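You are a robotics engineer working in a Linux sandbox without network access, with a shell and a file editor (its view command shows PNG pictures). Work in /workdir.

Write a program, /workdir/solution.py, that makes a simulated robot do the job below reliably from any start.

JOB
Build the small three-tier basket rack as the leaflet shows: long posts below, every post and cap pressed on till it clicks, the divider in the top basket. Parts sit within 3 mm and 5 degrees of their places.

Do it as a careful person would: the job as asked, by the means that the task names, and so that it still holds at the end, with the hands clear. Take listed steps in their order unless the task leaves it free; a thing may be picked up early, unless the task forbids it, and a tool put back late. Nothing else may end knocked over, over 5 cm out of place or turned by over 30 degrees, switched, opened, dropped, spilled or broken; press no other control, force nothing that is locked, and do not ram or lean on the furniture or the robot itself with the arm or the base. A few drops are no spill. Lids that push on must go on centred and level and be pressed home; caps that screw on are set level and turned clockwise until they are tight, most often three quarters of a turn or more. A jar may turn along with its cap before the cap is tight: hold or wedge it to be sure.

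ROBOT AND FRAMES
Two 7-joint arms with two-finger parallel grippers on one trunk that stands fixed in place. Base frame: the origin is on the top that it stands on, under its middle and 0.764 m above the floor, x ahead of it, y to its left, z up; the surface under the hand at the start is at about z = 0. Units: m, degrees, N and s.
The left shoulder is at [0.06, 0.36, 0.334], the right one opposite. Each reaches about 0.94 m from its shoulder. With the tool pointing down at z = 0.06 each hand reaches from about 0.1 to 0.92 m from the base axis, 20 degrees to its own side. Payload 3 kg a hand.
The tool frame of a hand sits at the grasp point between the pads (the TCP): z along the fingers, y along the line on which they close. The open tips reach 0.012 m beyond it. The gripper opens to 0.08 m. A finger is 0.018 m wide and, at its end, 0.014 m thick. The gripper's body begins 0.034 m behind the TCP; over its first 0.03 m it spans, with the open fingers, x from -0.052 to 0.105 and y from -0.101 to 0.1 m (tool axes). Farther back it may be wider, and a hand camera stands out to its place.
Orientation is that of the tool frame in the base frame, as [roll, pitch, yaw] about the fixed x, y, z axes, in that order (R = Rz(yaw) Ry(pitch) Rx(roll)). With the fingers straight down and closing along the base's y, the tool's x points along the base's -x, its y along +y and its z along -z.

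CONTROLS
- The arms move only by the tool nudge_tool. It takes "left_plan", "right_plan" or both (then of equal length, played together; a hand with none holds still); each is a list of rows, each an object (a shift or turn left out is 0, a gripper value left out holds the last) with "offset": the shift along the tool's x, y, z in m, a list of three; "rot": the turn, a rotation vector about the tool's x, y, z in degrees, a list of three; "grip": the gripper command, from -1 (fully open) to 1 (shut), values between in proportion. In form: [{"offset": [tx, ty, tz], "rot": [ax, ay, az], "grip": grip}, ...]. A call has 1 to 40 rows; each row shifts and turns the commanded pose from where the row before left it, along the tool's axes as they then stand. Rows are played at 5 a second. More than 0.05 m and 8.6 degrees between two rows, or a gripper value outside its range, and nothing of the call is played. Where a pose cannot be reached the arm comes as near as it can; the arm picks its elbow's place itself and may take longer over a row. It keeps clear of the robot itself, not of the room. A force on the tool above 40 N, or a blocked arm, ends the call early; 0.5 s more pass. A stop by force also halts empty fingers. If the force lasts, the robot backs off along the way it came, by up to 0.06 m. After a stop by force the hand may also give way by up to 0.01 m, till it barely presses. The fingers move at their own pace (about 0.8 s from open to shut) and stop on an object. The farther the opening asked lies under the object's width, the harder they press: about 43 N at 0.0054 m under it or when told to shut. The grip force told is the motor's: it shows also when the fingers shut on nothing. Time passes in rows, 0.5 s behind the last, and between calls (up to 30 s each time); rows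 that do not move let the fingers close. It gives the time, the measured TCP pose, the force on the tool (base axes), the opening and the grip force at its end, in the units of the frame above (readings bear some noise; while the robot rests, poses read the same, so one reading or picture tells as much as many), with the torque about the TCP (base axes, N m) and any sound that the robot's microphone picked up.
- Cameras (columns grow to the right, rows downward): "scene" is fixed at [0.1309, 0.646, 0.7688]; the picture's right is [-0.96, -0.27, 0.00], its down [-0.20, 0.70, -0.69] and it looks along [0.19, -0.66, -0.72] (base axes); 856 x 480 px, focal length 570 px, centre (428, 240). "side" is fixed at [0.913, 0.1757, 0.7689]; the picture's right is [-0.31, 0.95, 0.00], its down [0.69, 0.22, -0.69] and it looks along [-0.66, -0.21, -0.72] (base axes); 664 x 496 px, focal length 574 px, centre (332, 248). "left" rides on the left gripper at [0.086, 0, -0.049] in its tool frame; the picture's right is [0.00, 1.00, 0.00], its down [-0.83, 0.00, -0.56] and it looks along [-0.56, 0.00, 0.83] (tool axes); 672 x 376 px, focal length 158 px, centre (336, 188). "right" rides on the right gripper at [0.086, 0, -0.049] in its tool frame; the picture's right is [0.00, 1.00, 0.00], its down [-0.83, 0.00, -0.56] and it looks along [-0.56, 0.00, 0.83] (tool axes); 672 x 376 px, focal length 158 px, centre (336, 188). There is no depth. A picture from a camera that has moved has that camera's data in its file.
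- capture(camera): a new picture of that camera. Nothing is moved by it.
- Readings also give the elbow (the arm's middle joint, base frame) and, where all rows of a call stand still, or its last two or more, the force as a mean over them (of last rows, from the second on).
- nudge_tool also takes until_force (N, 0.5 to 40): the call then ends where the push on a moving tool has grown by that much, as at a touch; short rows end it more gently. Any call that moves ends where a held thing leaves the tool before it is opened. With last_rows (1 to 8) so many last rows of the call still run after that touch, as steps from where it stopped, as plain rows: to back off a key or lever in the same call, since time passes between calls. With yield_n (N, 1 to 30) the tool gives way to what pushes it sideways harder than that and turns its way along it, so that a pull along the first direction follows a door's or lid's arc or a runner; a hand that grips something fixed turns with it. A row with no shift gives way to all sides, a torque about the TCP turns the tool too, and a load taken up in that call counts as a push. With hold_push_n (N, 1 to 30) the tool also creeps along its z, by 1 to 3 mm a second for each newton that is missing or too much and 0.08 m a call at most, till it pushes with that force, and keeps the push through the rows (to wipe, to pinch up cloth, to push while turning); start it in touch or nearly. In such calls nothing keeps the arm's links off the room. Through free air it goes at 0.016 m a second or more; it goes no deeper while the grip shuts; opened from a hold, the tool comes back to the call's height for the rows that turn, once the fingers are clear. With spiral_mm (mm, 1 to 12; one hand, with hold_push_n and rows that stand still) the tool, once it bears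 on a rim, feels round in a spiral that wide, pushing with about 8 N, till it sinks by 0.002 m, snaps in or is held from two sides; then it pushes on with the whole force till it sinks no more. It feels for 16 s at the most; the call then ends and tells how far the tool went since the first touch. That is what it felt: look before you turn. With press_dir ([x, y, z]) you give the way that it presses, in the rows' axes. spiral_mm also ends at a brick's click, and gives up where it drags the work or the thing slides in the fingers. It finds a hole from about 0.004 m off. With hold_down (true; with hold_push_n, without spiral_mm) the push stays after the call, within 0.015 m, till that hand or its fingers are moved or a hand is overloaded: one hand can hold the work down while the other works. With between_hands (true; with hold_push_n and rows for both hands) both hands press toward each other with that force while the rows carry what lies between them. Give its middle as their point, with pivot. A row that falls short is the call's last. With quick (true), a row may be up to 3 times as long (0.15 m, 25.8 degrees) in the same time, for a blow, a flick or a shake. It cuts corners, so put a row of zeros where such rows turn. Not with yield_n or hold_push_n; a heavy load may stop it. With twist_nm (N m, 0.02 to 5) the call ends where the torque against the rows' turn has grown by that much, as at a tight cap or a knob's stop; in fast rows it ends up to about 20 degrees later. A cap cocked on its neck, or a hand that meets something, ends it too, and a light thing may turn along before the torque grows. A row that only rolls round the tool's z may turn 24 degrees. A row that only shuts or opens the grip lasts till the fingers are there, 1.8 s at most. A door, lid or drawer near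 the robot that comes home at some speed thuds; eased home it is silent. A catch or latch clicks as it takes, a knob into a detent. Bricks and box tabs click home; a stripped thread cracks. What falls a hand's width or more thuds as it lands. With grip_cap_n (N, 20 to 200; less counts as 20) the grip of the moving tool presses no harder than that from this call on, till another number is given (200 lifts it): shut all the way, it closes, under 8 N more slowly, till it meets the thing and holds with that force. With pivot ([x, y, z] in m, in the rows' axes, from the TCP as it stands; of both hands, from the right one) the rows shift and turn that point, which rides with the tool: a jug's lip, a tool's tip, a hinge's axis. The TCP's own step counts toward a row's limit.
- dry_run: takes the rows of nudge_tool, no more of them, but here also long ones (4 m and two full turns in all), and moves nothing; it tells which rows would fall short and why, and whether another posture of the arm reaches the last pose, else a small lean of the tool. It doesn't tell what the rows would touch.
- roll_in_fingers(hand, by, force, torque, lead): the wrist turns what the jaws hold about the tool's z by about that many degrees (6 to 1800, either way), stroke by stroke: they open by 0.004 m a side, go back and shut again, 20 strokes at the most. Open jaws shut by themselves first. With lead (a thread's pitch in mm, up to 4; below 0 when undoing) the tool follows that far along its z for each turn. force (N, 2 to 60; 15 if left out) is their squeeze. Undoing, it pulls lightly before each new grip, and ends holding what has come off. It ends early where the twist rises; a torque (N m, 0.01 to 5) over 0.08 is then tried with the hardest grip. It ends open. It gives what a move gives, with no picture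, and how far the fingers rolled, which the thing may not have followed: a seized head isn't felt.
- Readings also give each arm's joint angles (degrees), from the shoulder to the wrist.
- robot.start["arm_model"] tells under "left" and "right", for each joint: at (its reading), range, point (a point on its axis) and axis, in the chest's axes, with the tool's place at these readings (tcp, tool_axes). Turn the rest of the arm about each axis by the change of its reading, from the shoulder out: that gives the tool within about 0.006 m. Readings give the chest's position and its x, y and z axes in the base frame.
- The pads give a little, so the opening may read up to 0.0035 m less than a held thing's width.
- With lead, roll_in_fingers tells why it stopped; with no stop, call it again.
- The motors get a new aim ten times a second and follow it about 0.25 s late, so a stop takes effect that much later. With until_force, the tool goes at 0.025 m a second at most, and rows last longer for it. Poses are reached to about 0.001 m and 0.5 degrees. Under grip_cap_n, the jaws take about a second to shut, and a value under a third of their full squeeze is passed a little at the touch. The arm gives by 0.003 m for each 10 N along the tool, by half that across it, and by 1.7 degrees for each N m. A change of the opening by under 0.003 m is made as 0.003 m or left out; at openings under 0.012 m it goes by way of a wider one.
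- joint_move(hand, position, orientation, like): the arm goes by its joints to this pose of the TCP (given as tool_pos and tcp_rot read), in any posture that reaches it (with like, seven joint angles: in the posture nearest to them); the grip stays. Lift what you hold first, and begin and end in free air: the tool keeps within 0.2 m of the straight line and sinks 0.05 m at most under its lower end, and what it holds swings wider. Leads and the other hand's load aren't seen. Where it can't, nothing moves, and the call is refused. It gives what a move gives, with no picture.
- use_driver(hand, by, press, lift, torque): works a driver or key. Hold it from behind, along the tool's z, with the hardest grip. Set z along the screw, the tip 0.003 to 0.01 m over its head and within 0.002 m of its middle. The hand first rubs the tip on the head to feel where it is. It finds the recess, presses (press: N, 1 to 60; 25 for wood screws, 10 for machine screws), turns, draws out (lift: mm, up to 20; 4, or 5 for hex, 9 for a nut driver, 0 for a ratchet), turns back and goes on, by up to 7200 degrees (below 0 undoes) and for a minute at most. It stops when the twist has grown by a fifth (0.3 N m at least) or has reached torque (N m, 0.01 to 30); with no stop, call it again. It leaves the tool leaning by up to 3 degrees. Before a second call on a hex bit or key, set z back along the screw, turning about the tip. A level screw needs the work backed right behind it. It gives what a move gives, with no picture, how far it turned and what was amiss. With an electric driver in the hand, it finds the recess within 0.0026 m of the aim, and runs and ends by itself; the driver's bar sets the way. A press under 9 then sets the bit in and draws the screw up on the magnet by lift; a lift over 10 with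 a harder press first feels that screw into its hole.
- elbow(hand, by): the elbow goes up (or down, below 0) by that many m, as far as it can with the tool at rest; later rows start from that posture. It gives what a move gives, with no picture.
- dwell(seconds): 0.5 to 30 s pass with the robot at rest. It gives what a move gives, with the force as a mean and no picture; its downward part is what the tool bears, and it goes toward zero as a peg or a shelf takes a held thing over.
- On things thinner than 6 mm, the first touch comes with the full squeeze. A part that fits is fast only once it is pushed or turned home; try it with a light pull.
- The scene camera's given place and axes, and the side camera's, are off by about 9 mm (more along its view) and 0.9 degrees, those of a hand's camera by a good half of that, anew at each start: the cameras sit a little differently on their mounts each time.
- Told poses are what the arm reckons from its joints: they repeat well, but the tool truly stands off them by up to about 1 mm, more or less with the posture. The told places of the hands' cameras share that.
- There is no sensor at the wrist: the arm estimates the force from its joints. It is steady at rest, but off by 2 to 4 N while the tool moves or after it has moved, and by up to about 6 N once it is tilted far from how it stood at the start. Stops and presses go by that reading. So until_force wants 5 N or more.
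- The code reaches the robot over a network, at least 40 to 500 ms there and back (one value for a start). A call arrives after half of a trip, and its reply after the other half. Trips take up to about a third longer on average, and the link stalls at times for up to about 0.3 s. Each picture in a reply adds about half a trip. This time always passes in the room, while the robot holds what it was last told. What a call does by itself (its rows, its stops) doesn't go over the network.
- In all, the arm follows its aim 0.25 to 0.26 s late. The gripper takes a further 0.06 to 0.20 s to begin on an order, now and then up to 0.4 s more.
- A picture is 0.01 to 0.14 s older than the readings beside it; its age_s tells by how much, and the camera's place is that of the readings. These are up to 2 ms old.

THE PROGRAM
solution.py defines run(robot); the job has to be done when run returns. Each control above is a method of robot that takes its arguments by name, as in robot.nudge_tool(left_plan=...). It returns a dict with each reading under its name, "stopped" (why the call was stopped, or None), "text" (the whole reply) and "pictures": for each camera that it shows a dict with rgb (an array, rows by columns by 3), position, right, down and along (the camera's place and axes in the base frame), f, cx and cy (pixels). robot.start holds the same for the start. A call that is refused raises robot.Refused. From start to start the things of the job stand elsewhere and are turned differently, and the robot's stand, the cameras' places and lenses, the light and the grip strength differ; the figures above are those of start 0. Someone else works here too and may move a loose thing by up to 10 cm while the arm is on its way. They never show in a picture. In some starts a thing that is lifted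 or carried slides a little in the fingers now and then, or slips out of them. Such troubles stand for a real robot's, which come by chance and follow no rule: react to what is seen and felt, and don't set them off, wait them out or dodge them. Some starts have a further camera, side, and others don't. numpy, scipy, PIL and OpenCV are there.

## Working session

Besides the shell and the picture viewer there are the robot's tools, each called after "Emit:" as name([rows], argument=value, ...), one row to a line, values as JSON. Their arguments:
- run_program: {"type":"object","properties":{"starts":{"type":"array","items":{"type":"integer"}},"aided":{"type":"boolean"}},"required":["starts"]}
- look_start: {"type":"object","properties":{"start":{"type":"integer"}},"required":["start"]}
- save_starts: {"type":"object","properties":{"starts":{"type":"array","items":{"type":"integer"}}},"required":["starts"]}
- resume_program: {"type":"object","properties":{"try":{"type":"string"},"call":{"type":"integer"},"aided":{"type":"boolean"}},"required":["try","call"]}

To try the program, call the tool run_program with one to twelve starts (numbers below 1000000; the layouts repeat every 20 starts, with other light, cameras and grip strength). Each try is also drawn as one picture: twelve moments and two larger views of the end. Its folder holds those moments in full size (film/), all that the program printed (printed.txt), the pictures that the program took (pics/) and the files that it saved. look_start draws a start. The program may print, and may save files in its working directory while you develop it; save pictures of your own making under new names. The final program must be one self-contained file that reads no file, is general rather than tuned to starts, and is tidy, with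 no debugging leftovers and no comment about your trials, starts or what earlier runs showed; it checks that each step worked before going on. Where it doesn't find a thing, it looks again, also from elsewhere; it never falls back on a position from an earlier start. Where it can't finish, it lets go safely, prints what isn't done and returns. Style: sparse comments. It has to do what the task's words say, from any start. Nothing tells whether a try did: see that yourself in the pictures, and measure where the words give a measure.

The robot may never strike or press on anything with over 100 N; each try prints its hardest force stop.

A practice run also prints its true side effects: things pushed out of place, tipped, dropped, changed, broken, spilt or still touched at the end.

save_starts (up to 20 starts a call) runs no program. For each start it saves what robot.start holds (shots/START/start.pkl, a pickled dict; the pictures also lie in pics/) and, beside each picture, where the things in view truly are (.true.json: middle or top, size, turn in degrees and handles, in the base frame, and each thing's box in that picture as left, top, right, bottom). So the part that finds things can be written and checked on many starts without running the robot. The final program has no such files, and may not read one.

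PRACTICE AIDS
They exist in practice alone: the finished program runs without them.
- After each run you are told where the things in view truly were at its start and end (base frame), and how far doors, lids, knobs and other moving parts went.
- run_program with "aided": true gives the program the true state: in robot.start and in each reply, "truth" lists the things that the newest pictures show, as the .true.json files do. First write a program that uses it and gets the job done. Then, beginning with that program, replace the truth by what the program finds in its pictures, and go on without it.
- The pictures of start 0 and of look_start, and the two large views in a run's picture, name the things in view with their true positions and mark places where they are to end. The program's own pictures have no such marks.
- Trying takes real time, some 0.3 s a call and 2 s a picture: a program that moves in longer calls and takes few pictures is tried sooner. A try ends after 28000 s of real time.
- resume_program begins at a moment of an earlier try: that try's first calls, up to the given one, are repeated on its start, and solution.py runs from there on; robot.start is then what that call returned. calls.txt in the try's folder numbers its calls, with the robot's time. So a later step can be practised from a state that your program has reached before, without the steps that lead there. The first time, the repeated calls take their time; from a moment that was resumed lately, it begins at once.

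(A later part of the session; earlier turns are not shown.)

```bash
cd /workdir; cat src/a_model.py src/d_arm.py
```

```text
"""Builds the three-tier basket rack: posts, baskets, caps and divider, guided by the hand cameras."""
from collections import Counter, namedtuple
from itertools import product

import cv2
import numpy as np
from scipy import ndimage, optimize
from scipy.spatial import ConvexHull, cKDTree
from scipy.spatial.transform import Rotation

# Sizes of the parts (m). A basket's origin is the middle of its rim's top, x along its length;
# the others have theirs in the middle of their foot.
BOARD_Z = 0.009
RIM = (0.100, 0.068)
MOUTH = (0.0914, 0.0595, 0.0324)
CORNERS = [(x, y) for x in (-0.087, 0.087) for y in (-0.055, 0.055)]
BASKET_HEIGHT, FOOTED_HEIGHT, BOSS, FLOOR = 0.046, 0.051, 0.012, 0.0025
WALL_SLOPE = 11.0
PEG, SPIGOT, PEG_RADIUS, CHAMFER = 0.012, 0.024, 0.0048, 0.0015
LENGTH = {'long post': 0.102, 'short post': 0.082, 'cap': 0.022, 'divider': 0.052}
RADIUS = {'long post': 0.008, 'short post': 0.008, 'cap': 0.0095}
ROUND = tuple(RADIUS)
KIT = {'footed basket': 1, 'basket': 2, 'long post': 4, 'short post': 4, 'cap': 4, 'divider': 1}
UP = np.array([0.0, 0.0, 1.0])


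class Trouble(Exception):
    """A step did not work out; the job looks again and goes on from what it finds."""


def turn(axis, degrees):
    return Rotation.from_euler(axis, degrees, degrees=True).as_matrix()


def pose(position=(0, 0, 0), rotation=np.eye(3)):
    T = np.eye(4)
    T[:3, :3], T[:3, 3] = rotation, position
    return T


def inverse(T):
    return np.linalg.inv(T)


def apply(T, points):
    return np.asarray(points) @ T[:3, :3].T + T[:3, 3]


def shifted(T, by):
    return pose(T[:3, 3] + by, T[:3, :3])


def raised(T, by):
    return shifted(T, UP * by)


def difference(A, B):
    """Shift and rotation vector (rad) that take B to A."""
    return np.r_[A[:3, 3] - B[:3, 3], Rotation.from_matrix(A[:3, :3] @ B[:3, :3].T).as_rotvec()]


def displaced(T, step):
    return pose(T[:3, 3] + step[:3], Rotation.from_rotvec(step[3:]).as_matrix() @ T[:3, :3])


def lean(T):
    return np.degrees(np.arccos(np.clip(T[2, 2], -1, 1)))


def heading(T):
    return np.degrees(np.arctan2(T[1, 0], T[0, 0]))


def unit(v):
    return v / (np.linalg.norm(v, axis=-1, keepdims=True) + 1e-12)


def pointing(yaw, pitch=0.0, roll=0.0):
    """Tool axes: fingers down, then leant about the closing line (pitch) and across it (roll)."""
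    return turn('z', yaw) @ turn('y', pitch) @ turn('x', roll) @ np.diag([-1.0, 1.0, -1.0])


def upright(tool, up=UP):
    """A frame at the tool with z along up and y along the closing line."""
    x = unit(np.cross(tool[:3, 1], up))
    return pose(tool[:3, 3], np.array([x, np.cross(up, x), up]).T)


class Solid:
    """A convex piece: its faces, and points along its edges with the two faces that meet there."""

    def __init__(self, vertices, spacing=0.002):
        vertices = np.asarray(vertices, float)
        hull = ConvexHull(vertices)
        self.vertices = vertices[hull.vertices]
        self.faces = hull.equations[np.unique(hull.equations.round(5), axis=0, return_index=True)[1]]
        self.centre = (vertices.min(0) + vertices.max(0)) / 2
        self.radius = np.linalg.norm(vertices - self.centre, axis=1).max()
        rows = []
        for i, (corners, others) in enumerate(zip(hull.simplices, hull.neighbors)):
            for k, j in enumerate(others):
                first, second = hull.equations[i, :3], hull.equations[j, :3]
                if j > i and first @ second < 0.9999:
                    a, b = vertices[np.delete(corners, k)]
                    rows += [np.r_[p, step, first, second] for p, step in along(a, b, spacing)]
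        self.edges = np.array(rows).reshape(-1, 4, 3)

    def entry(self, eye, rays):
        """How far along each ray it is entered (in ray lengths); inf for a miss."""
        out = np.full(len(rays), np.inf)
        near = np.linalg.norm(np.cross(unit(rays), self.centre - eye), axis=1) < self.radius
        if near.any():
            rate = rays[near] @ self.faces[:, :3].T
            t = -(self.faces[:, :3] @ eye + self.faces[:, 3]) / np.where(abs(rate) < 1e-12, 1e-12, rate)
            enter, leave = np.where(rate < 0, t, 0).max(1), np.where(rate >= 0, t, np.inf).min(1)
            out[near] = np.where(enter < leave, enter, np.inf)
        return out


def along(a, b, spacing):
    n = int(np.ceil(np.linalg.norm(b - a) / spacing))
    return [(a + (b - a) * (i + 0.5) / n, (b - a) / n) for i in range(n)]


def lathe(profile, x=0.0, y=0.0, sides=32):
    angles = np.arange(sides) * 2 * np.pi / sides
    return [(x + r * np.cos(a), y + r * np.sin(a), z) for r, z in profile for a in angles]


def octagon(a, b, cut, z):
    half = [(a, b - cut), (a - cut, b), (cut - a, b), (-a, b - cut)]
    return [(s * x, s * y, z) for s in (1, -1) for x, y in half]


def box(low, high):
    return [(x, y, z) for x in (low[0], high[0]) for y in (low[1], high[1]) for z in (low[2], high[2])]


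def pin(z, top, x=0.0, y=0.0):
    return Solid(lathe([(PEG_RADIUS, z), (PEG_RADIUS, top - 0.0015), (PEG_RADIUS - 0.0012, top)], x, y))


class Shape:
    def __init__(self, kind):
        self.pink = 'basket' in kind
        self.creases = np.zeros((0, 3, 3))
        if self.pink:
            rim = [(0.0101, 0.0), (0.0126, -0.002), (0.0126, -0.0072)]
            self.solids = [Solid([p for c in CORNERS for p in lathe(rim, *c)], 0.003),
                           Solid(octagon(0.0945, 0.0622, 0.0338, -0.002)
                                 + octagon(0.0857, 0.0537, 0.027, -0.0454), 0.004)]
            if kind == 'footed basket':
                self.solids += [pin(0, PEG, *c) for c in CORNERS]
            mouth = np.array(octagon(*MOUTH, 0.0))
            self.creases = np.array([(*e, UP) for a, b in zip(mouth, np.roll(mouth, -1, 0))
                                     for e in along(a, b, 0.003)[1:-1]])
            self.height = FOOTED_HEIGHT if kind == 'footed basket' else BASKET_HEIGHT
        elif kind == 'cap':
            dome = [(RADIUS[kind] * np.cos(a), 0.0140 + 0.008 * np.sin(a)) for a in np.radians([0, 20, 40, 60, 80])]
            self.solids = [Solid(lathe([(RADIUS[kind], 0)] + dome, sides=24))]
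        elif kind == 'divider':
            self.solids = [Solid([(s * x, y, z) for x, z in outline for s in (-1, 1) for y in (-0.0015, 0.0015)])
                           for outline in ([(0.049, 0), (0.056, 0.040)], [(0.017, 0.040), (0.013, LENGTH[kind])])]
        else:
            shoulder = LENGTH[kind] - SPIGOT
            self.solids = [Solid(lathe([(RADIUS[kind], 0), (RADIUS[kind], shoulder)])), pin(shoulder, LENGTH[kind])]
        self.vertices = np.vstack([s.vertices for s in self.solids])
        skin = np.vstack([s.edges[:, 0] for s in self.solids] + [self.creases[:, 0], self.vertices])
        self.skin = skin[np.unique((skin / 0.004).round(), axis=0, return_index=True)[1]]


SHAPES = {kind: Shape(kind) for kind in KIT}


class Part:
    def __init__(self, kind, T):
        self.kind, self.shape, self.T = kind, SHAPES[kind], T
        self.clicked, self.presses, self.cleared_at = False, 0, None

    @property
    def middle(self):
        return apply(self.T, (self.shape.vertices.min(0) + self.shape.vertices.max(0)) / 2)

    @property
    def hulls(self):
        return [apply(self.T, solid.vertices) for solid in self.shape.solids]

    @property
    def span(self):
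        z = apply(self.T, self.shape.vertices)[:, 2]
        return z.min(), z.max()

    def covers(self, points):
        """Whether the points lie over or under this basket."""
        return self.shape.pink & (abs(apply(inverse(self.T), points)[..., :2]) < RIM).all(-1)


HAND = [((-0.020, -0.101, -0.060), (0.020, 0.101, -0.034)), ((-0.033, -0.104, -0.130), (0.033, 0.104, -0.058)),
        ((-0.053, -0.018, -0.086), (-0.025, 0.018, -0.043)), ((0.064, -0.022, -0.105), (0.114, 0.022, -0.046)),
        ((0.025, -0.008, -0.102), (0.070, 0.008, -0.068)), ((-0.045, -0.090, -0.160), (0.045, 0.045, -0.100))]


def finger_boxes(opening):
    h = opening / 2
    one = [((-0.0095, h, -0.007), (0.0095, h + 0.0145, 0.012)), ((-0.010, h + 0.009, -0.015), (0.010, h + 0.021, -0.007)),
           ((-0.011, h + 0.011, -0.036), (0.011, h + 0.027, -0.015))]
    return one + [((a[0], -b[1], a[2]), (b[0], -a[1], b[2])) for a, b in one]


class Arm:
    def __init__(self, link, name):
        self.link, self.name = link, name
        self.side = 1 if name == 'left' else -1
        self.camera = Camera()
        start = link.reply
        model = start['arm_model'][name]
        chest = pose(start['chest position'], np.array(start['chest axes']).T)
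        self.zero, self.range = np.array(model['at']), np.array(model['range'])
        self.points, self.axes = apply(chest, model['point']), unit(np.array(model['axis']) @ chest[:3, :3].T)
        self.tip = chest @ pose(model['tcp'], np.array(model['tool_axes']).T)
        self.bias = np.zeros(3)
        self.aim = self.T

    def reading(self, key):
        return self.link.reply[f'{self.name}_{key}']

    @property
    def T(self):
        return pose(self.bias + self.reading('tool_pos'), turn('xyz', self.reading('tcp_rot')))

    @property
    def joints(self):
        return np.array(self.reading('joint angles'))

    @property
    def opening(self):
        return self.reading('gripper_width')

    @property
    def push(self):
        return self.reading('ft_force')[2]

    def forward(self, q):
        """Joint points, joint axes and tool poses for many postures at once."""
        R, p = np.tile(np.eye(3), (len(q), 1, 1)), np.zeros((len(q), 3))
        points, axes = [], []
        for point, axis, angle in zip(self.points, self.axes, np.radians(q - self.zero).T):
            points.append(R @ point + p)
            axes.append(R @ axis)
            R = R @ Rotation.from_rotvec(angle[:, None] * axis).as_matrix()
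            p = points[-1] - R @ point
        return np.stack(points, 1), np.stack(axes, 1), R @ self.tip[:3, 3] + p, R @ self.tip[:3, :3]

    def solve(self, poses, seed=None):
        """Elbow-up postures for many tool poses, the joints' points and axes, and the room (degrees) to the stops."""
        poses = np.asarray(poses)
        q = np.tile([0.0, -10.0, 0.0, 135.0, 0.0, 55.0, 0.0], (len(poses), 1))
        outward = poses[:, :3, 3] - self.points[0]
        bearing = np.degrees(np.arctan2(outward[:, 1], outward[:, 0]))
        q[:, 0], q[:, 2] = -self.side * 0.75 * bearing, -self.side * 0.25 * bearing
        yaw = np.degrees(np.arctan2(-poses[:, 0, 1], poses[:, 1, 1]))
        middle = self.range[6].mean()
        q[:, 6] = (self.side * (yaw - bearing) - middle + 180) % 360 - 180 + middle
        if seed is not None:
            q[:] = seed
        for _ in range(12):
            points, axes, p, R = self.forward(q)
            error = np.c_[poses[:, :3, 3] - p,
                          0.3 * Rotation.from_matrix(poses[:, :3, :3] @ R.transpose(0, 2, 1)).as_rotvec()]
            J = np.concatenate([np.cross(axes, p[:, None] - points), 0.3 * axes], 2)
            step = J @ np.linalg.solve(J.transpose(0, 2, 1) @ J + 1e-4 * np.eye(6), error[..., None])
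            q += np.clip(np.degrees(step[..., 0]), -20, 20)
        room = np.minimum(q - self.range[:, 0], self.range[:, 1] - q).min(1)
        return q, points, axes, np.where(np.linalg.norm(error, axis=1) < 0.002, room, -90.0)

    def balls(self, joints, axes):
        """The middles of balls that cover the wrist and the forearm, whose end juts out to the inner side."""
        wrist, back, inward = joints[:, 4], joints[:, 3] - joints[:, 4], -self.side * axes[:, 5]
        heel = joints[:, 6] + axes[:, 6] * ((wrist - joints[:, 6]) * axes[:, 6]).sum(1, keepdims=True)
        forearm = [(0, 0), (0, 0.04), (0, 0.08), (0.18, 0.065), (0.18, 0.02), (0.36, 0.035), (0.55, 0), (0.75, 0), (1, 0)]
        return np.stack([wrist + back * s + inward * d for s, d in forearm]
                        + [(wrist + heel) / 2, heel, (heel + joints[:, 6]) / 2, joints[:, 6]], 1)

    def skin(self, T):
        """Points on the hand, the wrist and the forearm, with the tool at T."""
        ball = np.array(lathe([(0.06 * np.cos(a), 0.06 * np.sin(a)) for a in np.linspace(-1.3, 1.3, 7)], sides=14))
        hand = np.vstack([Solid(box(*b), 0.01).edges[:, 0] for b in HAND])
        return np.vstack([apply(T, hand)] + [ball + middle for middle in self.balls(*self.solve([T])[1:3])[0]])

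    def between(self, A, B):
        """Tool poses from A to B, turning about the vertical the way that the wrist allows."""
        twist = Rotation.from_matrix(B[:3, :3] @ A[:3, :3].T).as_quat()
        yaw = (np.degrees(2 * np.arctan2(twist[2], twist[3])) + 180) % 360 - 180
        if abs(yaw) > 20:
            q = self.solve([A, B])[0]
            wanted = self.side * (q[1] - q[0]) @ np.array([-1, 0, -1, 0, 0, 0, 1])
            yaw += 360 * round((wanted - yaw) / 360)
        rest = Rotation.from_matrix(turn('z', -yaw) @ B[:3, :3] @ A[:3, :3].T).as_rotvec()
        shift = B[:3, 3] - A[:3, 3]
        n = int(max(np.linalg.norm(shift) / 0.035, (abs(yaw) + np.degrees(np.linalg.norm(rest))) / 8)) + 1
        return [pose(A[:3, 3] + shift * s, turn('z', yaw * s) @ Rotation.from_rotvec(rest * s).as_matrix() @ A[:3, :3])
                for s in np.arange(1, n + 1) / n]

    def rows(self, poses):
        rows = []
        for A, B in zip([self.aim] + poses, poses):
            step = inverse(A) @ B
            rows.append({'offset': step[:3, 3].tolist(),
                         'rot': Rotation.from_matrix(step[:3, :3]).as_rotvec(degrees=True).tolist()})
        return rows

    def play(self, poses, opening=None, **options):
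        """Runs through the poses; False where the arm was stopped."""
        start = self.aim
        for i in range(0, len(poses), 40):
            rows = self.rows(poses[i:i + 40])
            if opening is not None:
                rows[0]['grip'] = float(np.clip(1 - opening / 0.04, -1, 1))
            reply = self.link.call('nudge_tool', **{f'{self.name}_plan': rows}, **options)
            self.aim = poses[i:i + 40][-1]
            if 'leant on' in reply['text'] and poses[-1][2, 3] <= start[2, 3]:
                self.aim = self.T
                raise Trouble(f'the {self.name} arm touched something')
            if reply['stopped']:
                self.aim = self.T
                return False
        return True

    def line(self, goal, step=0.035, **options):
        error = difference(goal, self.aim)
        n = int(max(np.linalg.norm(error[:3]) / step, np.degrees(np.linalg.norm(error[3:])) / 8)) + 1
        return self.play([displaced(self.aim, error * s) for s in np.arange(1, n + 1) / n], **options)

    def move(self, goal, **options):
        """Moves straight through free air."""
        if not self.play(self.between(self.aim, goal) + [goal], **options):
            raise Trouble(f'{self.name} arm: {self.link.reply["stopped"]}')
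        error = difference(goal, self.T)
        if np.linalg.norm(error[:3]) > 0.003 or np.linalg.norm(error[3:]) > 0.02:
            self.aim = self.T
            if np.linalg.norm(error[:3]) > 0.015 or np.linalg.norm(error[3:]) > 0.1 or not self.line(goal):
                raise Trouble(f'the {self.name} arm falls short')

    def cross(self, goal, **options):
        """A long move, in stages; the elbow wanders on the way and is brought back after each."""
        poses = self.between(self.aim, goal)
        for stage in np.array_split(np.arange(len(poses)), len(poses) // 14 + 1):
            self.move(poses[stage[-1]], **options)
            self.take_posture(self.solve([self.T])[0][0])

    def take_posture(self, joints):
        """Swings the elbow to where the plans expect it, if the robot finds a way there."""
        if abs(joints - self.joints).max() > 8:
            try:
                reply = self.link.call('joint_move', hand=self.name, position=list(self.reading('tool_pos')),
                                       orientation=list(self.reading('tcp_rot')), like=list(map(float, joints)))
            except self.link.robot.Refused:
                return
            self.aim = self.T
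            if reply['stopped']:
                raise Trouble(f'{self.name} arm: {reply["stopped"]}')

    def settle(self, goal, within):
        """Steers to the goal, making up for the joints' friction."""
        free = self.push
        for gain in (1.0, 1.0, 0.8, 0.6, 0.8, 0.6, 0.8):
            error = difference(goal, self.T)
            if np.linalg.norm(error * (1, 1, 0.4, 0.05, 0.05, 0.05)) < within:
                break
            if not self.line(displaced(self.aim, error * gain), step=0.015) or self.push > free + 8:
                raise Trouble(f'the {self.name} hand met something')

    def sink(self, depth, force, step=0.004):
        """Goes straight down till it meets that force; False if it does."""
        return self.line(raised(self.aim, -depth), step=step, until_force=force)

    def rise(self, height, step=0.012):
        goal = raised(self.aim, height)
        if not any(self.line(goal, step=step) for _ in range(3)):
            raise Trouble(f'the {self.name} hand is caught')

    def ease(self):
        """Takes the push off without leaving the spot."""
        self.line(displaced(self.aim, difference(self.T, self.aim) * 0.9), step=0.02)

    def press(self, most, travel):
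        """Pushes straight down, harder and harder, till there is a click; False if none comes."""
        start, clicks = self.T, self.link.clicks
        while self.link.clicks == clicks and self.push < most and self.T[2, 3] > start[2, 3] - travel:
            # The arm gives sideways under load, which would tip the rack.
            steady = displaced(self.aim, difference(start, self.T) * (1, 1, 0, 1, 1, 1))
            if not self.line(raised(steady, -0.0014 if self.push < most - 8 else -0.0008)):
                break
        return self.link.clicks > clicks

    def grip(self, opening):
        return self.play([self.aim], opening)

    def look(self):
        """Takes a picture, and from then on reckons the tool's place as the camera does."""
        view = View(self.link.robot.capture(camera=self.name)['pictures'][self.name], self.camera, self.opening)
        change = view.tool[:3, 3] - self.T[:3, 3]
        self.bias, self.aim = self.bias + change, shifted(self.aim, change)
        return view


class Link:
    """The robot, its latest readings, and the clicks it has heard."""

    def __init__(self, robot):
        self.robot, self.reply, self.clicks = robot, robot.start, 0

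    def call(self, control, **arguments):
        self.reply = getattr(self.robot, control)(**arguments)
        self.clicks += any(line.startswith('heard') and ('snap' in line or 'click' in line)
                           for line in self.reply['text'].splitlines())
        return self.reply
```

```bash
cd /workdir; cat src/e_plan.py
```

```text
OPENING = {'long post': 0.032, 'short post': 0.032, 'cap': 0.027, 'basket': 0.038, 'divider': 0.016}
EASY, TIGHT = 2.3, 3.0
OVER_LOOSE = 0.125


def places():
    """The leaflet's steps: each kind with its places, as seen from the footed basket."""
    steps, z = [], 0.0
    for post in ('long post', 'short post'):
        steps.append((post, [pose((*c, z)) for c in CORNERS]))
        z += LENGTH[post] - SPIGOT + BOSS
        steps.append(('basket', [pose((0, 0, z))]))
    steps.append(('cap', [pose((*c, z)) for c in CORNERS]))
    return steps + [('divider', [pose((0, 0, z - BASKET_HEIGHT + FLOOR), turn('z', 90))])]


def spins(kind):
    """The turns about its own axis that leave a part as it was."""
    return [pose(rotation=turn('z', yaw)) for yaw in range(0, 360, 10 if kind in ROUND else 180)]


def grasps(part, light=False):
    """Tool poses in the part's axes, each with its drawback. Light ones will carry a cap but not press it."""
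    kind = part.kind
    if kind == 'basket':
        # The pads take a wall under the rim's lip; the middle of the long walls bears the divider's guides.
        walls = [(0, -0.025, 0.061), (0, 0.025, 0.061), (90, 0, 0.0933)]
        return [(pose(rotation=turn('z', side)) @ pose((x, y, 0), turn('x', -WALL_SLOPE))
                 @ pose(UP * -(0.0163 + abs(pitch) / 6000), pointing(yaw, pitch)), abs(pitch) / 10 + side / 200)
                for (side, x, y), yaw, pitch in product(walls, (0, 180), (0, 15, -8))]
    if kind == 'divider':
        return [(pose((x, 0, 0.052 - abs(x) / 2.5), pointing(0, pitch)), abs(x) * 30 + abs(pitch) / 30)
                for x in (0, -0.03, 0.03) for pitch in range(-40, 41, 5)]
    pitches = (0, -10, 10, -20, 20, -30, 30, -45, 45, -60, 60)
    if kind == 'cap':
        ways = product((0.0025, 0.006, 0.009), pitches[:6], (0, -12, 12)) if light else product([0.0025], pitches, [0])
        found = [(pose((0, 0, tips + overreach(pitch)), pointing(0, pitch, roll)),
                  abs(pitch) / 20 + abs(roll) / 8 + (tips - 0.0025) * 100) for tips, pitch, roll in ways]
    else:
        found = [(pose((0, 0, LENGTH[kind] - 0.028), pointing(0, pitch)), abs(pitch) / 20) for pitch in pitches]
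    for pitch in (-45, -60, -75, -90, 90, 78, 66) if lean(part.T) > 30 else ():
        off_axis = np.sign(pitch) * (overreach(90 - abs(pitch)) - 0.004)
        heights = [0.0025 + overreach(pitch)] if kind == 'cap' else np.linspace(LENGTH[kind] - 0.036, 0.028, 3)
        found += [(pose((off_axis, 0, z), pointing(0, pitch)), abs(abs(pitch) - 70) / 40 + 0.2 * i)
                  for i, z in enumerate(heights)]
    return found


def overreach(pitch):
    """How far the fingers of a leaning tool reach below its middle."""
    return 0.012 * np.cos(np.radians(pitch)) + 0.009 * abs(np.sin(np.radians(pitch)))


def rests(part, grasp):
    """The turns in which a part so held can be put down: standing, or lying under the hand."""
    if part.kind not in ROUND or grasp[2, 2] < -0.75:
        return [np.eye(3)]
    up = -unit(grasp[:3, 2] * (1, 1, 0))
    return [np.eye(3), np.array([UP, np.cross(up, UP), up])]


def centred(kind, hold, grasp):
    """Where the shutting jaws bring a part that lies so in the tool's axes."""
    if kind in ROUND:
        touched = hold[:3, 3] - hold[:3, 2] * (hold[:3, 2] @ (hold[:3, 3] - UP * 0.004))
        swing = Rotation.align_vectors([hold[:3, 2] * (1, 0, 1)], [hold[:3, 2]])[0]
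    else:
        touched, swing = (hold @ grasp)[:3, 3], Rotation.align_vectors([(0, 1, 0)], [(hold @ grasp)[:3, 1]])[0]
    return pose(touched * (1, 0, 1), swing.as_matrix()) @ pose(-touched) @ hold


def gap_to_boxes(points, boxes):
    low, high = np.array(boxes).transpose(1, 0, 2)[:, :, None]
    outside = np.maximum(np.maximum(low - points, points - high), 0)
    return np.sqrt((outside ** 2).sum(2).min(initial=1.0))


def pinch(gap, least, ample):
    """0 with ample room, 1 with the least that will do, inf with less."""
    return np.where(gap < least, np.inf, np.clip((ample - gap) / (ample - least), 0, 1) ** 2)


def column(y):
    """Points round an arm's foot and shoulder, as far out as the other hand has to stay."""
    foot = lathe([(0.09, z) for z in np.arange(0.01, 0.24, 0.02)], sides=40)
    shoulder = np.array(lathe([(0.1, z) for z in np.arange(0.25, 0.46, 0.02)], sides=48)) * (1, 1.4, 1)
    return np.vstack([foot, shoulder]) + (0.06, y, 0)


COLUMNS = np.vstack([column(0.36), column(-0.36)])


class Room:
    """What an arm has to keep clear of: the parts, the board, what stands round it, and poses that have failed."""

    def __init__(self, board, parts, more=(), shunned=()):
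        self.board, self.shunned = board, shunned
        points = np.vstack([apply(p.T, p.shape.skin) for p in parts] + [board.top[:1], *more])
        self.tree, self.points = cKDTree(points), np.vstack([points, COLUMNS[COLUMNS[:, 0] > 0.06]])

    def wrist_gap(self, balls):
        gaps = self.tree.query(balls, distance_upper_bound=0.12)[0]
        return np.minimum(gaps, self.board.headroom(balls)[1]).min(1) - 0.054

    def arm_strain(self, arm, poses, spare=0.0, seed=None):
        q, joints, axes, room = arm.solve(poses, seed)
        gap = self.wrist_gap(arm.balls(joints, axes)) - 2 * spare
        return pinch(room, 4, 30) + 2 * pinch(gap, 0.008, 0.045) + ((q[:, 6] - arm.range[6].mean()) / 250) ** 2

    def hand_strain(self, poses, opening, load=None, spare=0.0):
        pieces = [(finger_boxes(opening), 0.001, 0.012), (HAND, 0.003, 0.02)] + ([([load], 0.0, 0.01)] if load else [])
        cost = np.zeros(len(poses))
        for boxes, least, ample in pieces:
            corners = np.vstack([box(*b) for b in boxes]) @ poses[:, :3, :3].transpose(0, 2, 1) + poses[:, None, :3, 3]
            height, around = self.board.headroom(corners)
            cost += pinch(height.min(1) - spare, least, 2 * least + 1e-4) + pinch(around.min(1) - spare, least, ample)
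        for i in np.flatnonzero(np.isfinite(cost)):
            local = apply(inverse(poses[i]), self.points)
            for boxes, least, ample in pieces:
                low, high = np.min(boxes, (0, 1)) - ample - spare, np.max(boxes, (0, 1)) + ample + spare
                near = local[((local > low) & (local < high)).all(1)]
                cost[i] += pinch(gap_to_boxes(near, boxes) - spare, least, ample)
        return cost

    def strain(self, arm, poses, opening, load=None, spare=0.0):
        """How tight each tool pose is, for room and for reach; inf where it will not do."""
        poses = np.asarray(poses)
        cost = self.hand_strain(poses, opening, load, spare)
        open_ = np.isfinite(cost)
        if open_.any():
            cost[open_] += self.arm_strain(arm, poses[open_], spare)
        return cost

    def easiest(self, arm, poses, opening, extra=0.0):
        """The easiest of the poses that the tool can come straight down to: (strain, index)."""
        poses = np.asarray(poses)
        extra = np.zeros(len(poses)) + extra
        for T in self.shunned:
            near = np.linalg.norm(poses[:, :3, 3] - T[:3, 3], axis=1) < 0.02
            extra += 1.5 * (near & ((poses[:, :3, :3] * T[:3, :3]).sum((1, 2)) > 2.75))
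        cost, checked = self.strain(arm, poses, opening) + extra, set()
        while np.isfinite(cost.min()) and cost.argmin() not in checked:
            i = cost.argmin()
            shaft = [raised(poses[i], h) for h in np.arange(0, max(0.28 - poses[i][2, 3], 0.05), 0.02)]
            cost[i] = self.strain(arm, shaft, opening).max() + extra[i]
            checked.add(i)
        return cost.min(), cost.argmin()


Move = namedtuple('Move', 'cost arm part grasp spot', defaults=[None])


class World:
    """What is known of the parts, and the moves that this allows."""

    def __init__(self, arms):
        self.arms, self.board = arms, None
        self.rack, self.loose, self.to_do, self.shunned, self.holders = [], [], places(), [], []

    @property
    def parts(self):
        return self.rack + self.loose

    def missing(self):
        return list((Counter(KIT) - Counter(p.kind for p in self.parts)).elements())

    def note_holders(self):
        """The posts and the divider come on little holders, which stay on the board."""
        for part in self.loose:
            if 'post' in part.kind or part.kind == 'divider':
                skin = part.shape.skin
                self.holders.append(apply(part.T, skin[skin[:, 2] < 0.004]) + UP * 0.006)

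    def clearance(self):
        """The height above which nothing can be that has been moved or has fallen."""
        return max(p.span[1] for p in self.rack) + 0.1 if self.rack and 'basket' in self.missing() else OVER_LOOSE

    def room(self, without=None, steps=0, more=()):
        """The room as it is, or as it will be so many steps on."""
        built = [Part(kind, self.rack[0].T @ T) for kind, Ts in self.to_do[:steps] for T in Ts if kind != 'cap']
        kinds = [kind for kind, _ in self.to_do]
        gone = set(kinds[:steps]) - set(kinds[steps:])
        parts = [p for p in self.parts if p is not without and p.kind not in gone]
        return Room(self.board, built + parts, [*more, *self.holders], self.shunned)

    @staticmethod
    def take(room, arm, part, choices):
        """The easiest of these grasps, in any spin: (strain, grasp)."""
        level = pose(rotation=turn('z', np.degrees(np.arctan2(part.T[2, 1], part.T[2, 0])) * (part.kind in ROUND)))
        turned = [(level @ spin @ grasp, drawback) for grasp, drawback in choices for spin in spins(part.kind)]
        poses = [part.T @ grasp for grasp, _ in turned]
        slant = np.array([abs(T[2, 1]) - abs(grasp[2, 1]) for T, (grasp, _) in zip(poses, turned)])
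        extra = np.array([drawback for _, drawback in turned]) + (np.maximum(slant, 0) / 0.15) ** 2
        cost, i = room.easiest(arm, poses, OPENING[part.kind], extra)
        return cost, turned[i][0]

    def put(self, room, arm, kind, targets, grasp):
        """The easiest way to bring a part so held to one of the targets: (strain, target's index, spin)."""
        choices = list(product(range(len(targets)), spins(kind)))
        poses = np.array([targets[k] @ spin @ grasp for k, spin in choices])
        # The camera sees most of the rack from outside it.
        outward = unit((poses[:, :3, 3] - self.rack[0].middle) * (1, 1, 0))
        lens = unit(poses[:, :3, :3] @ CAMERA[:3, 3] * (1, 1, 0))
        cost, i = room.easiest(arm, poses, OPENING[kind], 0.2 * (1 - (lens * outward).sum(1)))
        return (cost, *choices[i])

    def next_move(self, last_arm):
        """The easiest way to bring a part of the present step to one of its open places."""
        kind, slots = self.to_do[0]
        targets, moves = [self.rack[0].T @ T for T in slots], []
        for arm, part in product(self.arms, [p for p in self.loose if p.kind == kind]):
            room = self.room(part)
            # What stands close to the rack only gets harder to reach, so it goes first.
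            bias = 0.4 * (arm is not last_arm) + 8 * np.linalg.norm((part.middle - self.rack[0].middle)[:2])
            for choice in sorted(grasps(part), key=lambda g: g[1]):
                if bias + choice[1] < min([m.cost for m in moves], default=np.inf):
                    cost, grasp = self.take(room, arm, part, [choice])
                    if np.isfinite(cost):
                        moves.append(Move(bias + cost + self.put(room, arm, kind, targets, grasp)[0], arm, part, grasp))
        return min((m for m in moves if np.isfinite(m.cost)), key=lambda m: m.cost, default=None)

    def touch(self, arm, part, more=()):
        """The easiest way to set shut fingertips on a post or cap of the rack: (strain, tool pose)."""
        top, leans = apply(part.T, (0, 0, LENGTH[part.kind])), (0, -10, 10, -20, 20)
        poses = np.array([pose(top - 0.012 * R[:, 2], R) for R in
                          (pointing(*angles) for angles in product(range(0, 360, 20), leans, leans))])
        outward = unit((top - self.rack[0].middle) * (1, 1, 0))
        drawback = (np.arccos(np.minimum(-poses[:, 2, 2], 1)) / 0.3) ** 2 + 0.6 * (1 - poses[:, :3, 0] @ outward)
        cost, i = self.room(part, more=more).easiest(arm, poses, 0.0, drawback)
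        return cost, poses[i]

    def touch_both(self, pair):
        """The easiest way to have a hand on each of two parts: (arm, part, tool pose) for each."""
        ways = []
        for (first, second), (one, other) in product((self.arms, self.arms[::-1]), (pair, pair[::-1])):
            if (one.middle[1] - other.middle[1]) * first.side > -0.03:
                cost, A = self.touch(first, one)
                more, B = self.touch(second, other, [first.skin(A)])
                ways.append((cost + more, [(first, one, A), (second, other, B)]))
        cost, way = min(ways, key=lambda w: w[0])
        return way if np.isfinite(cost) else None

    def reach(self, part, steps, light):
        """How hard a part will be to take so many steps on: (strain, grasp, arm)."""
        room = self.room(part, steps)
        return min(((*self.take(room, arm, part, grasps(part, light)), arm) for arm in self.arms), key=lambda w: w[0])

    def emptying_move(self):
        """A move that takes a fallen post or cap out of a basket."""
        for part in self.loose:
            if part.kind in ROUND and part.kind != self.to_do[0][0] and any(p.covers(part.middle) for p in self.parts):
                cost, grasp, arm = self.reach(part, 0, True)
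                spot = self.free_spot(arm, part, grasp, light=True)[1] if np.isfinite(cost) else None
                if spot is not None:
                    return Move(cost, arm, part, grasp, spot)
        return None

    def clearing_move(self):
        """A move that takes a cap away from where the growing rack would shut it in."""
        kinds = [kind for kind, _ in self.to_do]
        if 'cap' not in kinds:
            return None
        # There is most free board, and the rack is still low, just before the short posts go on.
        last, roomy = kinds.index('cap'), max(kinds.index('cap') - 2, 0)
        ways = []
        for cap in (p for p in self.loose if p.kind == 'cap' and p.cleared_at != last):
            in_the_end = self.reach(cap, last, False)[0]
            if in_the_end > (EASY if last else 99):
                cost, grasp, arm = self.reach(cap, 0, True)
                later = self.reach(cap, roomy, True)[0] if roomy else in_the_end
                if np.isfinite(cost) and (not roomy or later > max(cost + 0.7, TIGHT)):
                    ways.append((Move(cost, arm, cap, grasp), later))
        for move, later in sorted(ways, key=lambda w: w[0].cost):
            more, spot = self.free_spot(move.arm, move.part, move.grasp, roomy or last, light=roomy > 0)
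            move.part.cleared_at = last
            if more + 0.3 < later:
                return move._replace(spot=spot)
        return None

    def free_spot(self, arm, part, grasp, steps=0, light=False):
        """Where on the board a part can be put now and be taken again so many steps on: (strain, pose)."""
        now, later = self.room(part), self.room(part, steps)
        cells = GRID[::10, ::10].reshape(-1, 3) + UP * BOARD_Z
        free = (self.board.margin(cells) > 0.018) & (cKDTree(now.points[:, :2]).query(cells[:, :2])[0] > 0.026)
        cells = cells[free & ~np.any([p.covers(cells) for p in self.parts if p is not part], axis=0)]
        away = np.minimum(np.linalg.norm(cells - self.rack[0].middle, axis=1), 0.27)
        cells = cells[np.argsort(np.linalg.norm(cells - part.middle, axis=1) - 6 * away)]
        held, best = inverse(centred(part.kind, inverse(grasp), grasp)), (np.inf, None)
        for rank, (cell, rest) in enumerate(product(cells, rests(part, held))):
            spots = self.fitting(now, part, cell, rest)
            cost, i = now.easiest(arm, [T @ held for T in spots], OPENING[part.kind]) if spots else (np.inf, 0)
            if cost < best[0]:
                put = Part(part.kind, spots[i])
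                choices = [g for g in grasps(put, light) if g[1] < 1.2]
                again = min(self.take(later, other, put, choices)[0] for other in self.arms)
                if max(cost, again) < best[0] and (light or again < EASY):
                    best = max(cost, again), put.T
            if best[0] < 1.3 + rank / 80:
                break
        return best

    def fitting(self, room, part, cell, rest):
        """The poses over that spot of the board at which the part, so turned, stays clear of everything."""
        corners = part.shape.vertices @ rest.T
        half, middle = np.ptp(corners, axis=0) / 2, (corners.min(0) + corners.max(0)) / 2
        near = room.points[np.linalg.norm((room.points - cell)[:, :2], axis=1) < np.linalg.norm(half) + 0.02]
        frames = [pose(cell, turn('z', yaw)) for yaw in range(0, 360, 10)]
        return [F @ pose(UP * half[2] - middle, rest) for F in frames
                if self.board.margin(apply(F, box(-half, half))).min() > 0.004
                and gap_to_boxes(apply(inverse(F), near) * (1, 1, 0), [(-half, half)]) > 0.012]

    def attach(self, part, place):
        """Counts a part to the rack."""
        slots = self.to_do[0][1]
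        slots.pop(np.argmin([apart(part.kind, place, T) for T in slots]))
        part.T = self.rack[0].T @ place
        self.loose.remove(part)
        self.rack.append(part)

    def detach(self, part):
        self.to_do[0][1].append(inverse(self.rack[0].T) @ part.T)
        self.rack.remove(part)
```

```bash
cd /workdir; cat src/f_job.py
```

```text
GRIPPED = {'long post': 0.0148, 'short post': 0.0148, 'cap': 0.0177, 'basket': 0.003, 'divider': 0.003}
ENTRY = {'long post': PEG, 'short post': SPIGOT - BOSS, 'cap': SPIGOT - BOSS, 'basket': SPIGOT, 'divider': 0.030}
SEARCH = [(0, 0), (0, 0), (1.2, 0), (-1.2, 0), (0, 1.0), (0, -1.0), (2.4, 0), (-2.4, 0)]
SEATED = {'long post': 0.005, 'short post': 0.005, 'cap': 0.005, 'basket': 0.0025, 'divider': 0.003}
ATTEMPTS = 6


class Job:
    def __init__(self, robot):
        self.link = Link(robot)
        self.world = World([Arm(self.link, 'left'), Arm(self.link, 'right')])
        self.arm = self.helper = self.held = self.hold = self.trying = None
        self.tours = 0

    # Getting about

    def park(self, arm):
        rest = pose((0.40, 0.62 * arm.side, 0.5), pointing(30 * arm.side))
        way = self.route(arm, rest, arm.opening) if self.world.board else None
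        arm.move(way[0] if way else raised(arm.aim, max(0.36 - arm.aim[2, 3], 0.001)))
        for goal in way[1:-2] if way else ():
            arm.cross(goal)
        arm.cross(rest)
        # With the shoulder square, the other hand can come closest to it.
        arm.take_posture(arm.solve([rest], arm.joints + arm.joints[0] * np.array([-1, 0, 1, 0, 0, 0, 0]))[0][0])

    def use(self, arm):
        """Makes this the working arm, with the other one out of the way."""
        for other in (self.helper, self.arm):
            if other not in (arm, None):
                self.park(other)
        self.arm, self.helper = arm, None

    def load(self):
        """The box round the held part, in the tool's axes."""
        if self.held:
            corners = apply(self.hold, self.held.shape.vertices)
            return corners.min(0), corners.max(0)
        return None

    def route(self, arm, goal, opening):
        """Up, across and down to the goal, by the lowest way that has room; None if there is none."""
        start, load = arm.aim, self.load() if arm is self.arm else None
        room = self.world.room(self.held, more=[a.skin(a.T) for a in (self.arm, self.helper) if a not in (arm, None)])
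        under = np.vstack([box(*b) for b in HAND + finger_boxes(opening) + [load] if b])
        step = difference(goal, start)
        if np.linalg.norm(step[:2]) < 0.012 and np.linalg.norm(step[3:]) < 0.15:
            return [goal]
        lowest = self.world.clearance() - min((under @ T[2, :3]).min() for T in (start, goal))
        middle = (start[:3, 3] + goal[:3, 3]) / 2
        # Near the arms' columns there may be no room to turn, so ways round by the open middle are tried too.
        detours = [[]] + [[pose((x, y, 0), T[:3, :3])] for x, y in ((0.38, middle[1]), (0.38, 0)) for T in (goal, start)]
        for detour, z in product(detours, np.arange(max(min(start[2, 3], goal[2, 3]), lowest), 0.56, 0.025)):
            stops = [raised(T, max(z - T[2, 3], 0)) for T in (start, *detour, goal)]
            path = [T for A, B in zip(stops, stops[1:]) for T in arm.between(A, B)]
            if np.isfinite(room.strain(arm, path[:-1] or path, opening, load, 0.012)).all():
                return stops + [goal]
        return None

    def follow(self, way, opening=None):
        for i, goal in enumerate(way):
            if len(way) == 1 or np.linalg.norm(difference(goal, self.arm.aim)) > 0.002:
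                (self.arm.cross if 0 < i < len(way) - 1 else self.arm.move)(goal, opening=opening)

    def travel(self, goal, opening=None):
        way = self.route(self.arm, goal, self.arm.opening if opening is None else opening)
        if way is None:
            raise Trouble(f'no free way for the {self.arm.name} arm')
        self.follow(way, opening)

    # Looking

    def look(self):
        """A picture of the scene. What is in the hand is measured in it first, and then left out."""
        view, part = self.arm.look(), self.held
        if part:
            self.check_grip()
            part.T = view.tool @ self.hold
            fit_held(view, part, self.world.parts)
            self.hold = inverse(view.tool) @ part.T
            view.free *= view.uncovered(part.hulls, 4)
        return view

    def look_from(self, poses):
        """A picture from the first of the poses that has room; none if none has."""
        opening = self.arm.opening if self.held else 0.08
        strains = self.world.room(self.held).strain(self.arm, poses, opening, self.load(), 0.015)
        for goal, strain in zip(poses, strains):
            way = self.route(self.arm, goal, opening) if strain < 4 and goal[2, 3] > self.world.clearance() else None
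            if way:
                self.follow(way, None if self.held else opening)
                return [self.look()]
        return []

    def look_down(self, spot, yaw, pitch=0):
        return self.look_from([pose((*spot[:2], z + 0.08 * bool(self.held)), pointing(yaw, pitch))
                               for z in (0.18, 0.22, 0.27, 0.32, 0.37)])

    def tour(self, arm):
        """Pictures of the board's middle and of the end that is far from this arm; each tour sees it anew."""
        self.use(arm)
        variant = (0, 1, -1)[self.tours // 2 % 3]
        self.tours += 1
        far, middle, near = apply(self.world.board.T, [(0.03 + 0.04 * variant, (0.03 * variant - 0.22) * arm.side, 0),
                                                       (0.02 + 0.04 * variant, 0, 0), (-0.03, 0, 0)])
        yaws = (np.array([30, -90, -210]) + 30 * variant) * arm.side
        stops = [(far, yaw) for yaw in yaws] + [(middle, yaw) for yaw in yaws[::-1]] + [(middle, 0, 30), (near, 0, -15)]
        return [view for stop in stops for view in self.look_down(*stop)]

    def first_survey(self):
        """Finds the board and the baskets, and calibrates both hand cameras on them."""
        world, views = self.world, []
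        for arm in world.arms:
            self.park(arm)
        self.use(world.arms[0])
        for y in (0.2, 0.0, -0.2):
            self.arm.cross(pose((0.38, y, 0.38), pointing(0, 25)), opening=0.08)
            views.append(self.arm.look())
        learn_wood(self.arm.camera, views)
        world.board = Board(views)
        for arm in world.arms:
            seen = self.tour(arm)
            learn_wood(arm.camera, seen)
            views += seen
        spots = [T for T in basket_spots(views, 0.057) if world.board.margin(T[:3, 3]) > -0.03]
        if len(spots) < 3:
            raise Trouble('not all baskets are in sight')
        baskets, cameras = [Part('basket', T) for T in spots[:3]], [arm.camera for arm in world.arms]
        fit([Body([b], (10, 10, 4, 0.5, 0.5, 5)) for b in baskets], views, baskets, (12, 12, 8, 8, 5, 5, 3, 2), cameras)
        baskets.sort(key=lambda b: -b.T[2, 3])
        baskets = [standing(kind, b.T) for kind, b in zip(('footed basket', 'basket', 'basket'), baskets)]
        fit([resting(b) for b in baskets], views, baskets, (3, 2, 2), cameras)
        if min(share(baskets, [v for v in views if v.camera is c], baskets) for c in cameras) < 0.55:
            raise Trouble('the hand cameras do not agree about the baskets')
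        for view in views:
            view.grade()
        world.board = Board(views)
        world.board.find_leaflet(views, unhidden(views, baskets))
        world.rack, world.loose = baskets[:1], baskets[1:]
        self.find(views)
        world.note_holders()

    def track_rack(self, views, reaches=(5, 3, 2, 2), tilt=0.25):
        """Measures the rack's place; tells how well it shows there."""
        rack = self.world.rack
        level = standing('footed basket', rack[0].T).T @ inverse(rack[0].T)
        for part in rack:
            part.T = level @ part.T
        fit([Body(rack, (4, 4, 0.5 + tilt, tilt, tilt, 2))], views, self.world.parts, reaches)
        return share(rack, views, self.world.parts)

    def refind_rack(self, views):
        """Looks for a rack that has been moved; False if it is nowhere to be seen."""
        world, rack = self.world, self.world.rack
        top = max((p for p in rack if p.shape.pink), key=lambda p: p.T[2, 3])
        shape, was = [inverse(top.T) @ p.T for p in rack], [p.T for p in rack]
        best = 0.4, was
        for spot, spin in product(basket_spots(views, top.T[2, 3]), spins('basket')):
            if not any(p.covers(spot[:3, 3]) for p in world.loose if p is not self.held):
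                for part, T in zip(rack, shape):
                    part.T = spot @ spin @ T
                sure = self.track_rack(views, reaches=(8, 5, 3, 2))
                moved = difference(rack[0].T, was[0])
                sure -= 0.3 * np.linalg.norm(moved[:2]) + 0.01 * abs(moved[5])
                best = max(best, (sure, [p.T for p in rack]), key=lambda b: b[0])
        for part, T in zip(rack, best[1]):
            part.T = T
        return best[1] is not was

    def update(self, views):
        """Measures the known parts anew and forgets those that are gone; False if the rack does not show."""
        world = self.world

        def gone(part):
            seen, expected = support([part], nearest(views, part.middle, 8), world.parts)
            return expected > 15 and seen < 0.35 * expected

        for part in [p for p in world.loose if p is not self.held]:
            fit([resting(part)], nearest(views, part.middle, 8), world.parts, (4, 2, 2))
            if gone(part):
                world.loose.remove(part)
        if self.track_rack(views) < 0.35 and not self.refind_rack(views):
            return False
        for part in world.rack[1:]:
            if part.kind == 'long post' == world.to_do[0][0] and not part.clicked and gone(part):
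                world.detach(part)
        return True

    def find(self, views):
        """Finds the missing parts, and counts to the rack any that sits in an open place."""
        world, known = self.world, len(self.world.loose)
        world.loose += find_standing(views, world.board, world.parts, world.missing())
        world.loose += find_fallen(views, world.board, world.parts, world.missing())
        for part in world.loose[known:]:
            if part.kind == 'cap':
                right_way_up(part, views, world.parts)
            bed(part, views, world.parts)
            self.adopt(part)

    def adopt(self, part):
        kind, slots = self.world.to_do[0]
        for place in [T @ spin for T in slots for spin in spins(kind)] if part.kind == kind else ():
            if apart(kind, self.world.rack[0].T @ place, part.T) < SEATED[kind]:
                self.world.attach(part, place)
                return True
        return False

    def look_round(self):
        """Pictures from three sides of the spot under the hand."""
        board = self.world.board.T
        here = apply(board, np.clip(apply(inverse(board), self.arm.T[:3, 3]), (-0.03, -0.25, 0), (0.05, 0.25, 0)))
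        return [view for yaw in (30, -90, -210) for view in self.look_down(here, yaw * self.arm.side)]

    def survey(self):
        """Looks round from where the hand is, and all over if something is missing."""
        world = self.world
        if not world.rack:
            return self.first_survey()
        views = self.look_round()
        if (not self.update(views) or world.missing()) and not self.held:
            views += [view for arm in sorted(world.arms, key=lambda a: a is not self.arm) for view in self.tour(arm)]
            self.update(views)
            self.find(views)
            if not self.update(views):
                raise Trouble('the rack is not to be found')

    # Taking and setting

    def take(self, move):
        arm, part, world = move.arm, move.part, self.world
        self.use(arm)
        for _ in range(3):
            goal, was = part.T @ move.grasp, part.middle
            self.trying = goal
            self.travel(raised(goal, part.span[1] + 0.026 - goal[2, 3]), OPENING[part.kind])
            view = arm.look()
            fit([resting(part)], [view], world.parts, (6, 4, 2, 2))
            if share([part], [view], world.parts) < 0.3:
                raise Trouble(f'the {part.kind} is no longer where it was')
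            if np.linalg.norm(part.middle - was) < 0.004:
                break
        goal = part.T @ move.grasp
        arm.take_posture(arm.solve([arm.T])[0][0])
        arm.settle(raised(goal, arm.T[2, 3] - goal[2, 3] - 0.008), 0.0008)
        if not arm.sink(arm.T[2, 3] - goal[2, 3], 9):
            raise Trouble(f'the fingers met something at the {part.kind}')
        arm.settle(goal, 0.0008)
        arm.grip(0)
        self.held, self.hold = part, centred(part.kind, inverse(arm.T) @ part.T, move.grasp)
        self.check_grip()
        arm.rise(0.03)
        self.check_grip()

    def gripped(self):
        return abs(self.arm.opening - GRIPPED[self.held.kind]) < min(0.003, GRIPPED[self.held.kind] / 2)

    def check_grip(self):
        if not self.gripped():
            raise Trouble(f'the {self.held.kind} is not in the fingers')

    def let_go(self):
        arm, part = self.arm, self.held
        part.T = arm.T @ self.hold
        arm.ease()
        arm.grip(OPENING[part.kind])
        self.held = None
        arm.rise(part.span[1] + 0.035 - arm.T[2, 3])

    def put_down(self, spot=None):
        """Puts the held part on the board, at that pose or wherever there is room."""
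        arm, part, world = self.arm, self.held, self.world
        if spot is None:
            spot = world.free_spot(arm, part, inverse(self.hold), light=True)[1]
        if spot is None:
            raise Trouble(f'there is no room for the {part.kind}')
        self.trying = spot @ inverse(self.hold)
        self.travel(raised(self.trying, 0.025))
        self.look()
        arm.move(raised(spot @ inverse(self.hold), 0.02))
        arm.sink(0.016, 8)
        arm.sink(0.006, 5, step=0.001)
        self.let_go()
        part.T = spot
        view = arm.look()
        fit([resting(part)], [view], world.parts, (6, 4, 2, 2))
        if share([part], [view], world.parts) < 0.3:
            raise Trouble(f'the {part.kind} does not rest where it was put')

    def start_on(self, place):
        """Lowers the held part till it has begun to go onto its place on the rack."""
        arm, part, rack = self.arm, self.held, self.world.rack
        entry, hides_rack = ENTRY[part.kind], part.kind == 'basket'

        def tool(height):
            return raised(rack[0].T @ place, height) @ inverse(self.hold)

        self.trying = tool(0)
        for offset in SEARCH:
            if hides_rack:
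                across = (rack[0].T[:3, 3] - tool(0)[:3, 3]) * (1, 1, 0)
                views = self.look_from([shifted(tool(entry + h), across * k) for k in (1.3, 0.9) for h in (0.06, 0.09)])
            else:
                self.travel(tool(entry + 0.016))
                views = [self.look()]
            clear = self.track_rack(views)
            if views and clear < 0.3:
                raise Trouble('the rack is no longer where it was')
            if hides_rack:
                self.travel(tool(entry + 0.016))
                self.look()
            aside = upright(arm.T)[:3, :2] @ offset * 1e-3
            arm.settle(shifted(tool(entry + 0.010), aside), 0.001)
            arm.settle(shifted(tool(entry + 0.0035), aside), 0.0004)
            free, hold = arm.push, self.hold
            if arm.sink(0.008, 6, step=0.0006) and arm.push < free + 4:
                # On a miss the rack may tip instead of pushing back, so a picture has to confirm it.
                view = self.look()
                steady = hides_rack or self.track_rack([view], tilt=3) > 0.7 * clear
                off = difference(part.T, rack[0].T @ place)
                if steady and np.linalg.norm(off[:2]) < 0.003 and off[2] < entry - 0.002 and np.linalg.norm(off[3:5]) < 0.04:
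                    self.hold = hold
                    return
            self.check_grip()
            arm.rise(0.02, step=0.004)
        raise Trouble(f'the {part.kind} does not go on')

    def mount(self):
        """Brings the held part to one of its open places and pushes it home."""
        arm, part, world = self.arm, self.held, self.world
        kind, slots = world.to_do[0]
        cost, k, spin = world.put(world.room(part), arm, kind, [world.rack[0].T @ T for T in slots], inverse(self.hold))
        clicks = self.link.clicks
        self.start_on(slots[k] @ spin)
        arm.sink(difference(arm.T @ self.hold, world.rack[0].T @ slots[k])[2] + 0.001, 5, step=0.0015)
        # The bare footed basket would tip under a push on one corner; its posts are pressed in pairs.
        if kind in ('short post', 'cap') and self.link.clicks == clicks:
            arm.press(30, 0.004)
        part.clicked = self.link.clicks > clicks
        self.let_go()
        if kind in ROUND:
            world.attach(part, slots[k] @ spin)
            self.track_rack([arm.look()])
            return
        views = self.look_round()
        self.track_rack(views)
        fit([adrift(part)], views, world.parts, (4, 2, 2))
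        if share([part], views, world.parts) < 0.3 or not self.adopt(part):
            world.loose.remove(part)
            raise Trouble(f'the {kind} does not sit in its place')

    def press_pair(self, part):
        """Presses a post or cap home while the other hand holds down the opposite corner."""
        world = self.world
        opposite = max((p for p in world.rack if p.kind == part.kind), key=lambda p: np.linalg.norm(p.middle - part.middle))
        touches = world.touch_both([part, opposite])
        if not touches:
            raise Trouble(f'the hands cannot both get at the {part.kind}s')
        for arm, _, goal in sorted(touches, key=lambda t: t[0] is not self.arm):
            if arm is not self.arm:
                self.arm, self.helper = arm, self.arm
            self.trying = goal
            self.travel(raised(goal, 0.02), 0.0)
        for arm, one, goal in touches:
            arm.settle(raised(goal, 0.004), 0.001)
            if arm.sink(0.008, 5, step=0.001) and arm.push < 3:
                raise Trouble(f'the {one.kind} is not under the fingers')
        for arm, one, _ in touches:
            if not one.clicked:
                one.clicked = arm.press(35, 0.004)
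                one.presses += not one.clicked and arm.push > 30
                arm.ease()
                if one.presses > 1:
                    print(f'A {one.kind} goes no deeper under a firm push, though no click was heard.')
                    one.clicked = True
        for arm, _, _ in touches:
            arm.rise(0.025)
        self.track_rack([self.look()])
        if not (part.clicked and opposite.clicked):
            raise Trouble(f'a {part.kind} did not click')

    def step(self):
        world = self.world
        kind, slots = world.to_do[0]
        if not slots:
            unclicked = [p for p in world.rack if p.kind in ROUND and not p.clicked]
            return self.press_pair(unclicked[0]) if unclicked else world.to_do.pop(0)
        if not self.held:
            move = world.emptying_move() or len(slots) == len(CORNERS) and world.clearing_move() or world.next_move(self.arm)
            if not move:
                raise Trouble(f'no {kind} is within reach')
            self.take(move)
            if move.spot is not None:
                return self.put_down(move.spot)
        self.mount()

    def back_off(self):
        if self.held and not self.gripped():
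            self.world.loose.remove(self.held)
            self.held = None
        for arm in filter(None, (self.arm, self.helper)):
            arm.aim = arm.T
            arm.rise(np.clip(0.3 - arm.T[2, 3], 0.02, 0.04))
        if self.arm:
            self.use(self.arm)

    def recover(self, regrip):
        self.back_off()
        self.survey()
        if self.held and self.held.kind != 'divider' and (regrip or self.held.kind != self.world.to_do[0][0]):
            self.put_down()
            self.survey()

    def build(self):
        world, setbacks = self.world, Counter()
        while world.to_do and setbacks[len(world.rack)] < ATTEMPTS:
            try:
                self.recover(regrip=setbacks[len(world.rack)] % 2 == 0)
                while world.to_do:
                    self.step()
            except (Trouble, self.link.robot.Refused) as trouble:
                print(f'Looking again: {trouble}.')
                setbacks[len(world.rack)] += 1
                if self.trying is not None:
                    world.shunned.append(self.trying)
                self.trying = None

    def finish(self):
        """Puts down what is still held, takes the hands away and tells what is left undone."""
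        for action in (self.back_off, lambda: self.held and self.put_down(), lambda: self.use(None)):
            try:
                action()
            except (Trouble, self.link.robot.Refused) as trouble:
                print(f'While clearing up: {trouble}.')
        left = [f'{kind} ({len(slots) or "not pressed home"})' for kind, slots in self.world.to_do]
        print('Not done: ' + ', '.join(left) + '.' if left else 'The rack is built.')


def run(robot):
    job = Job(robot)
    job.build()
    job.finish()
```

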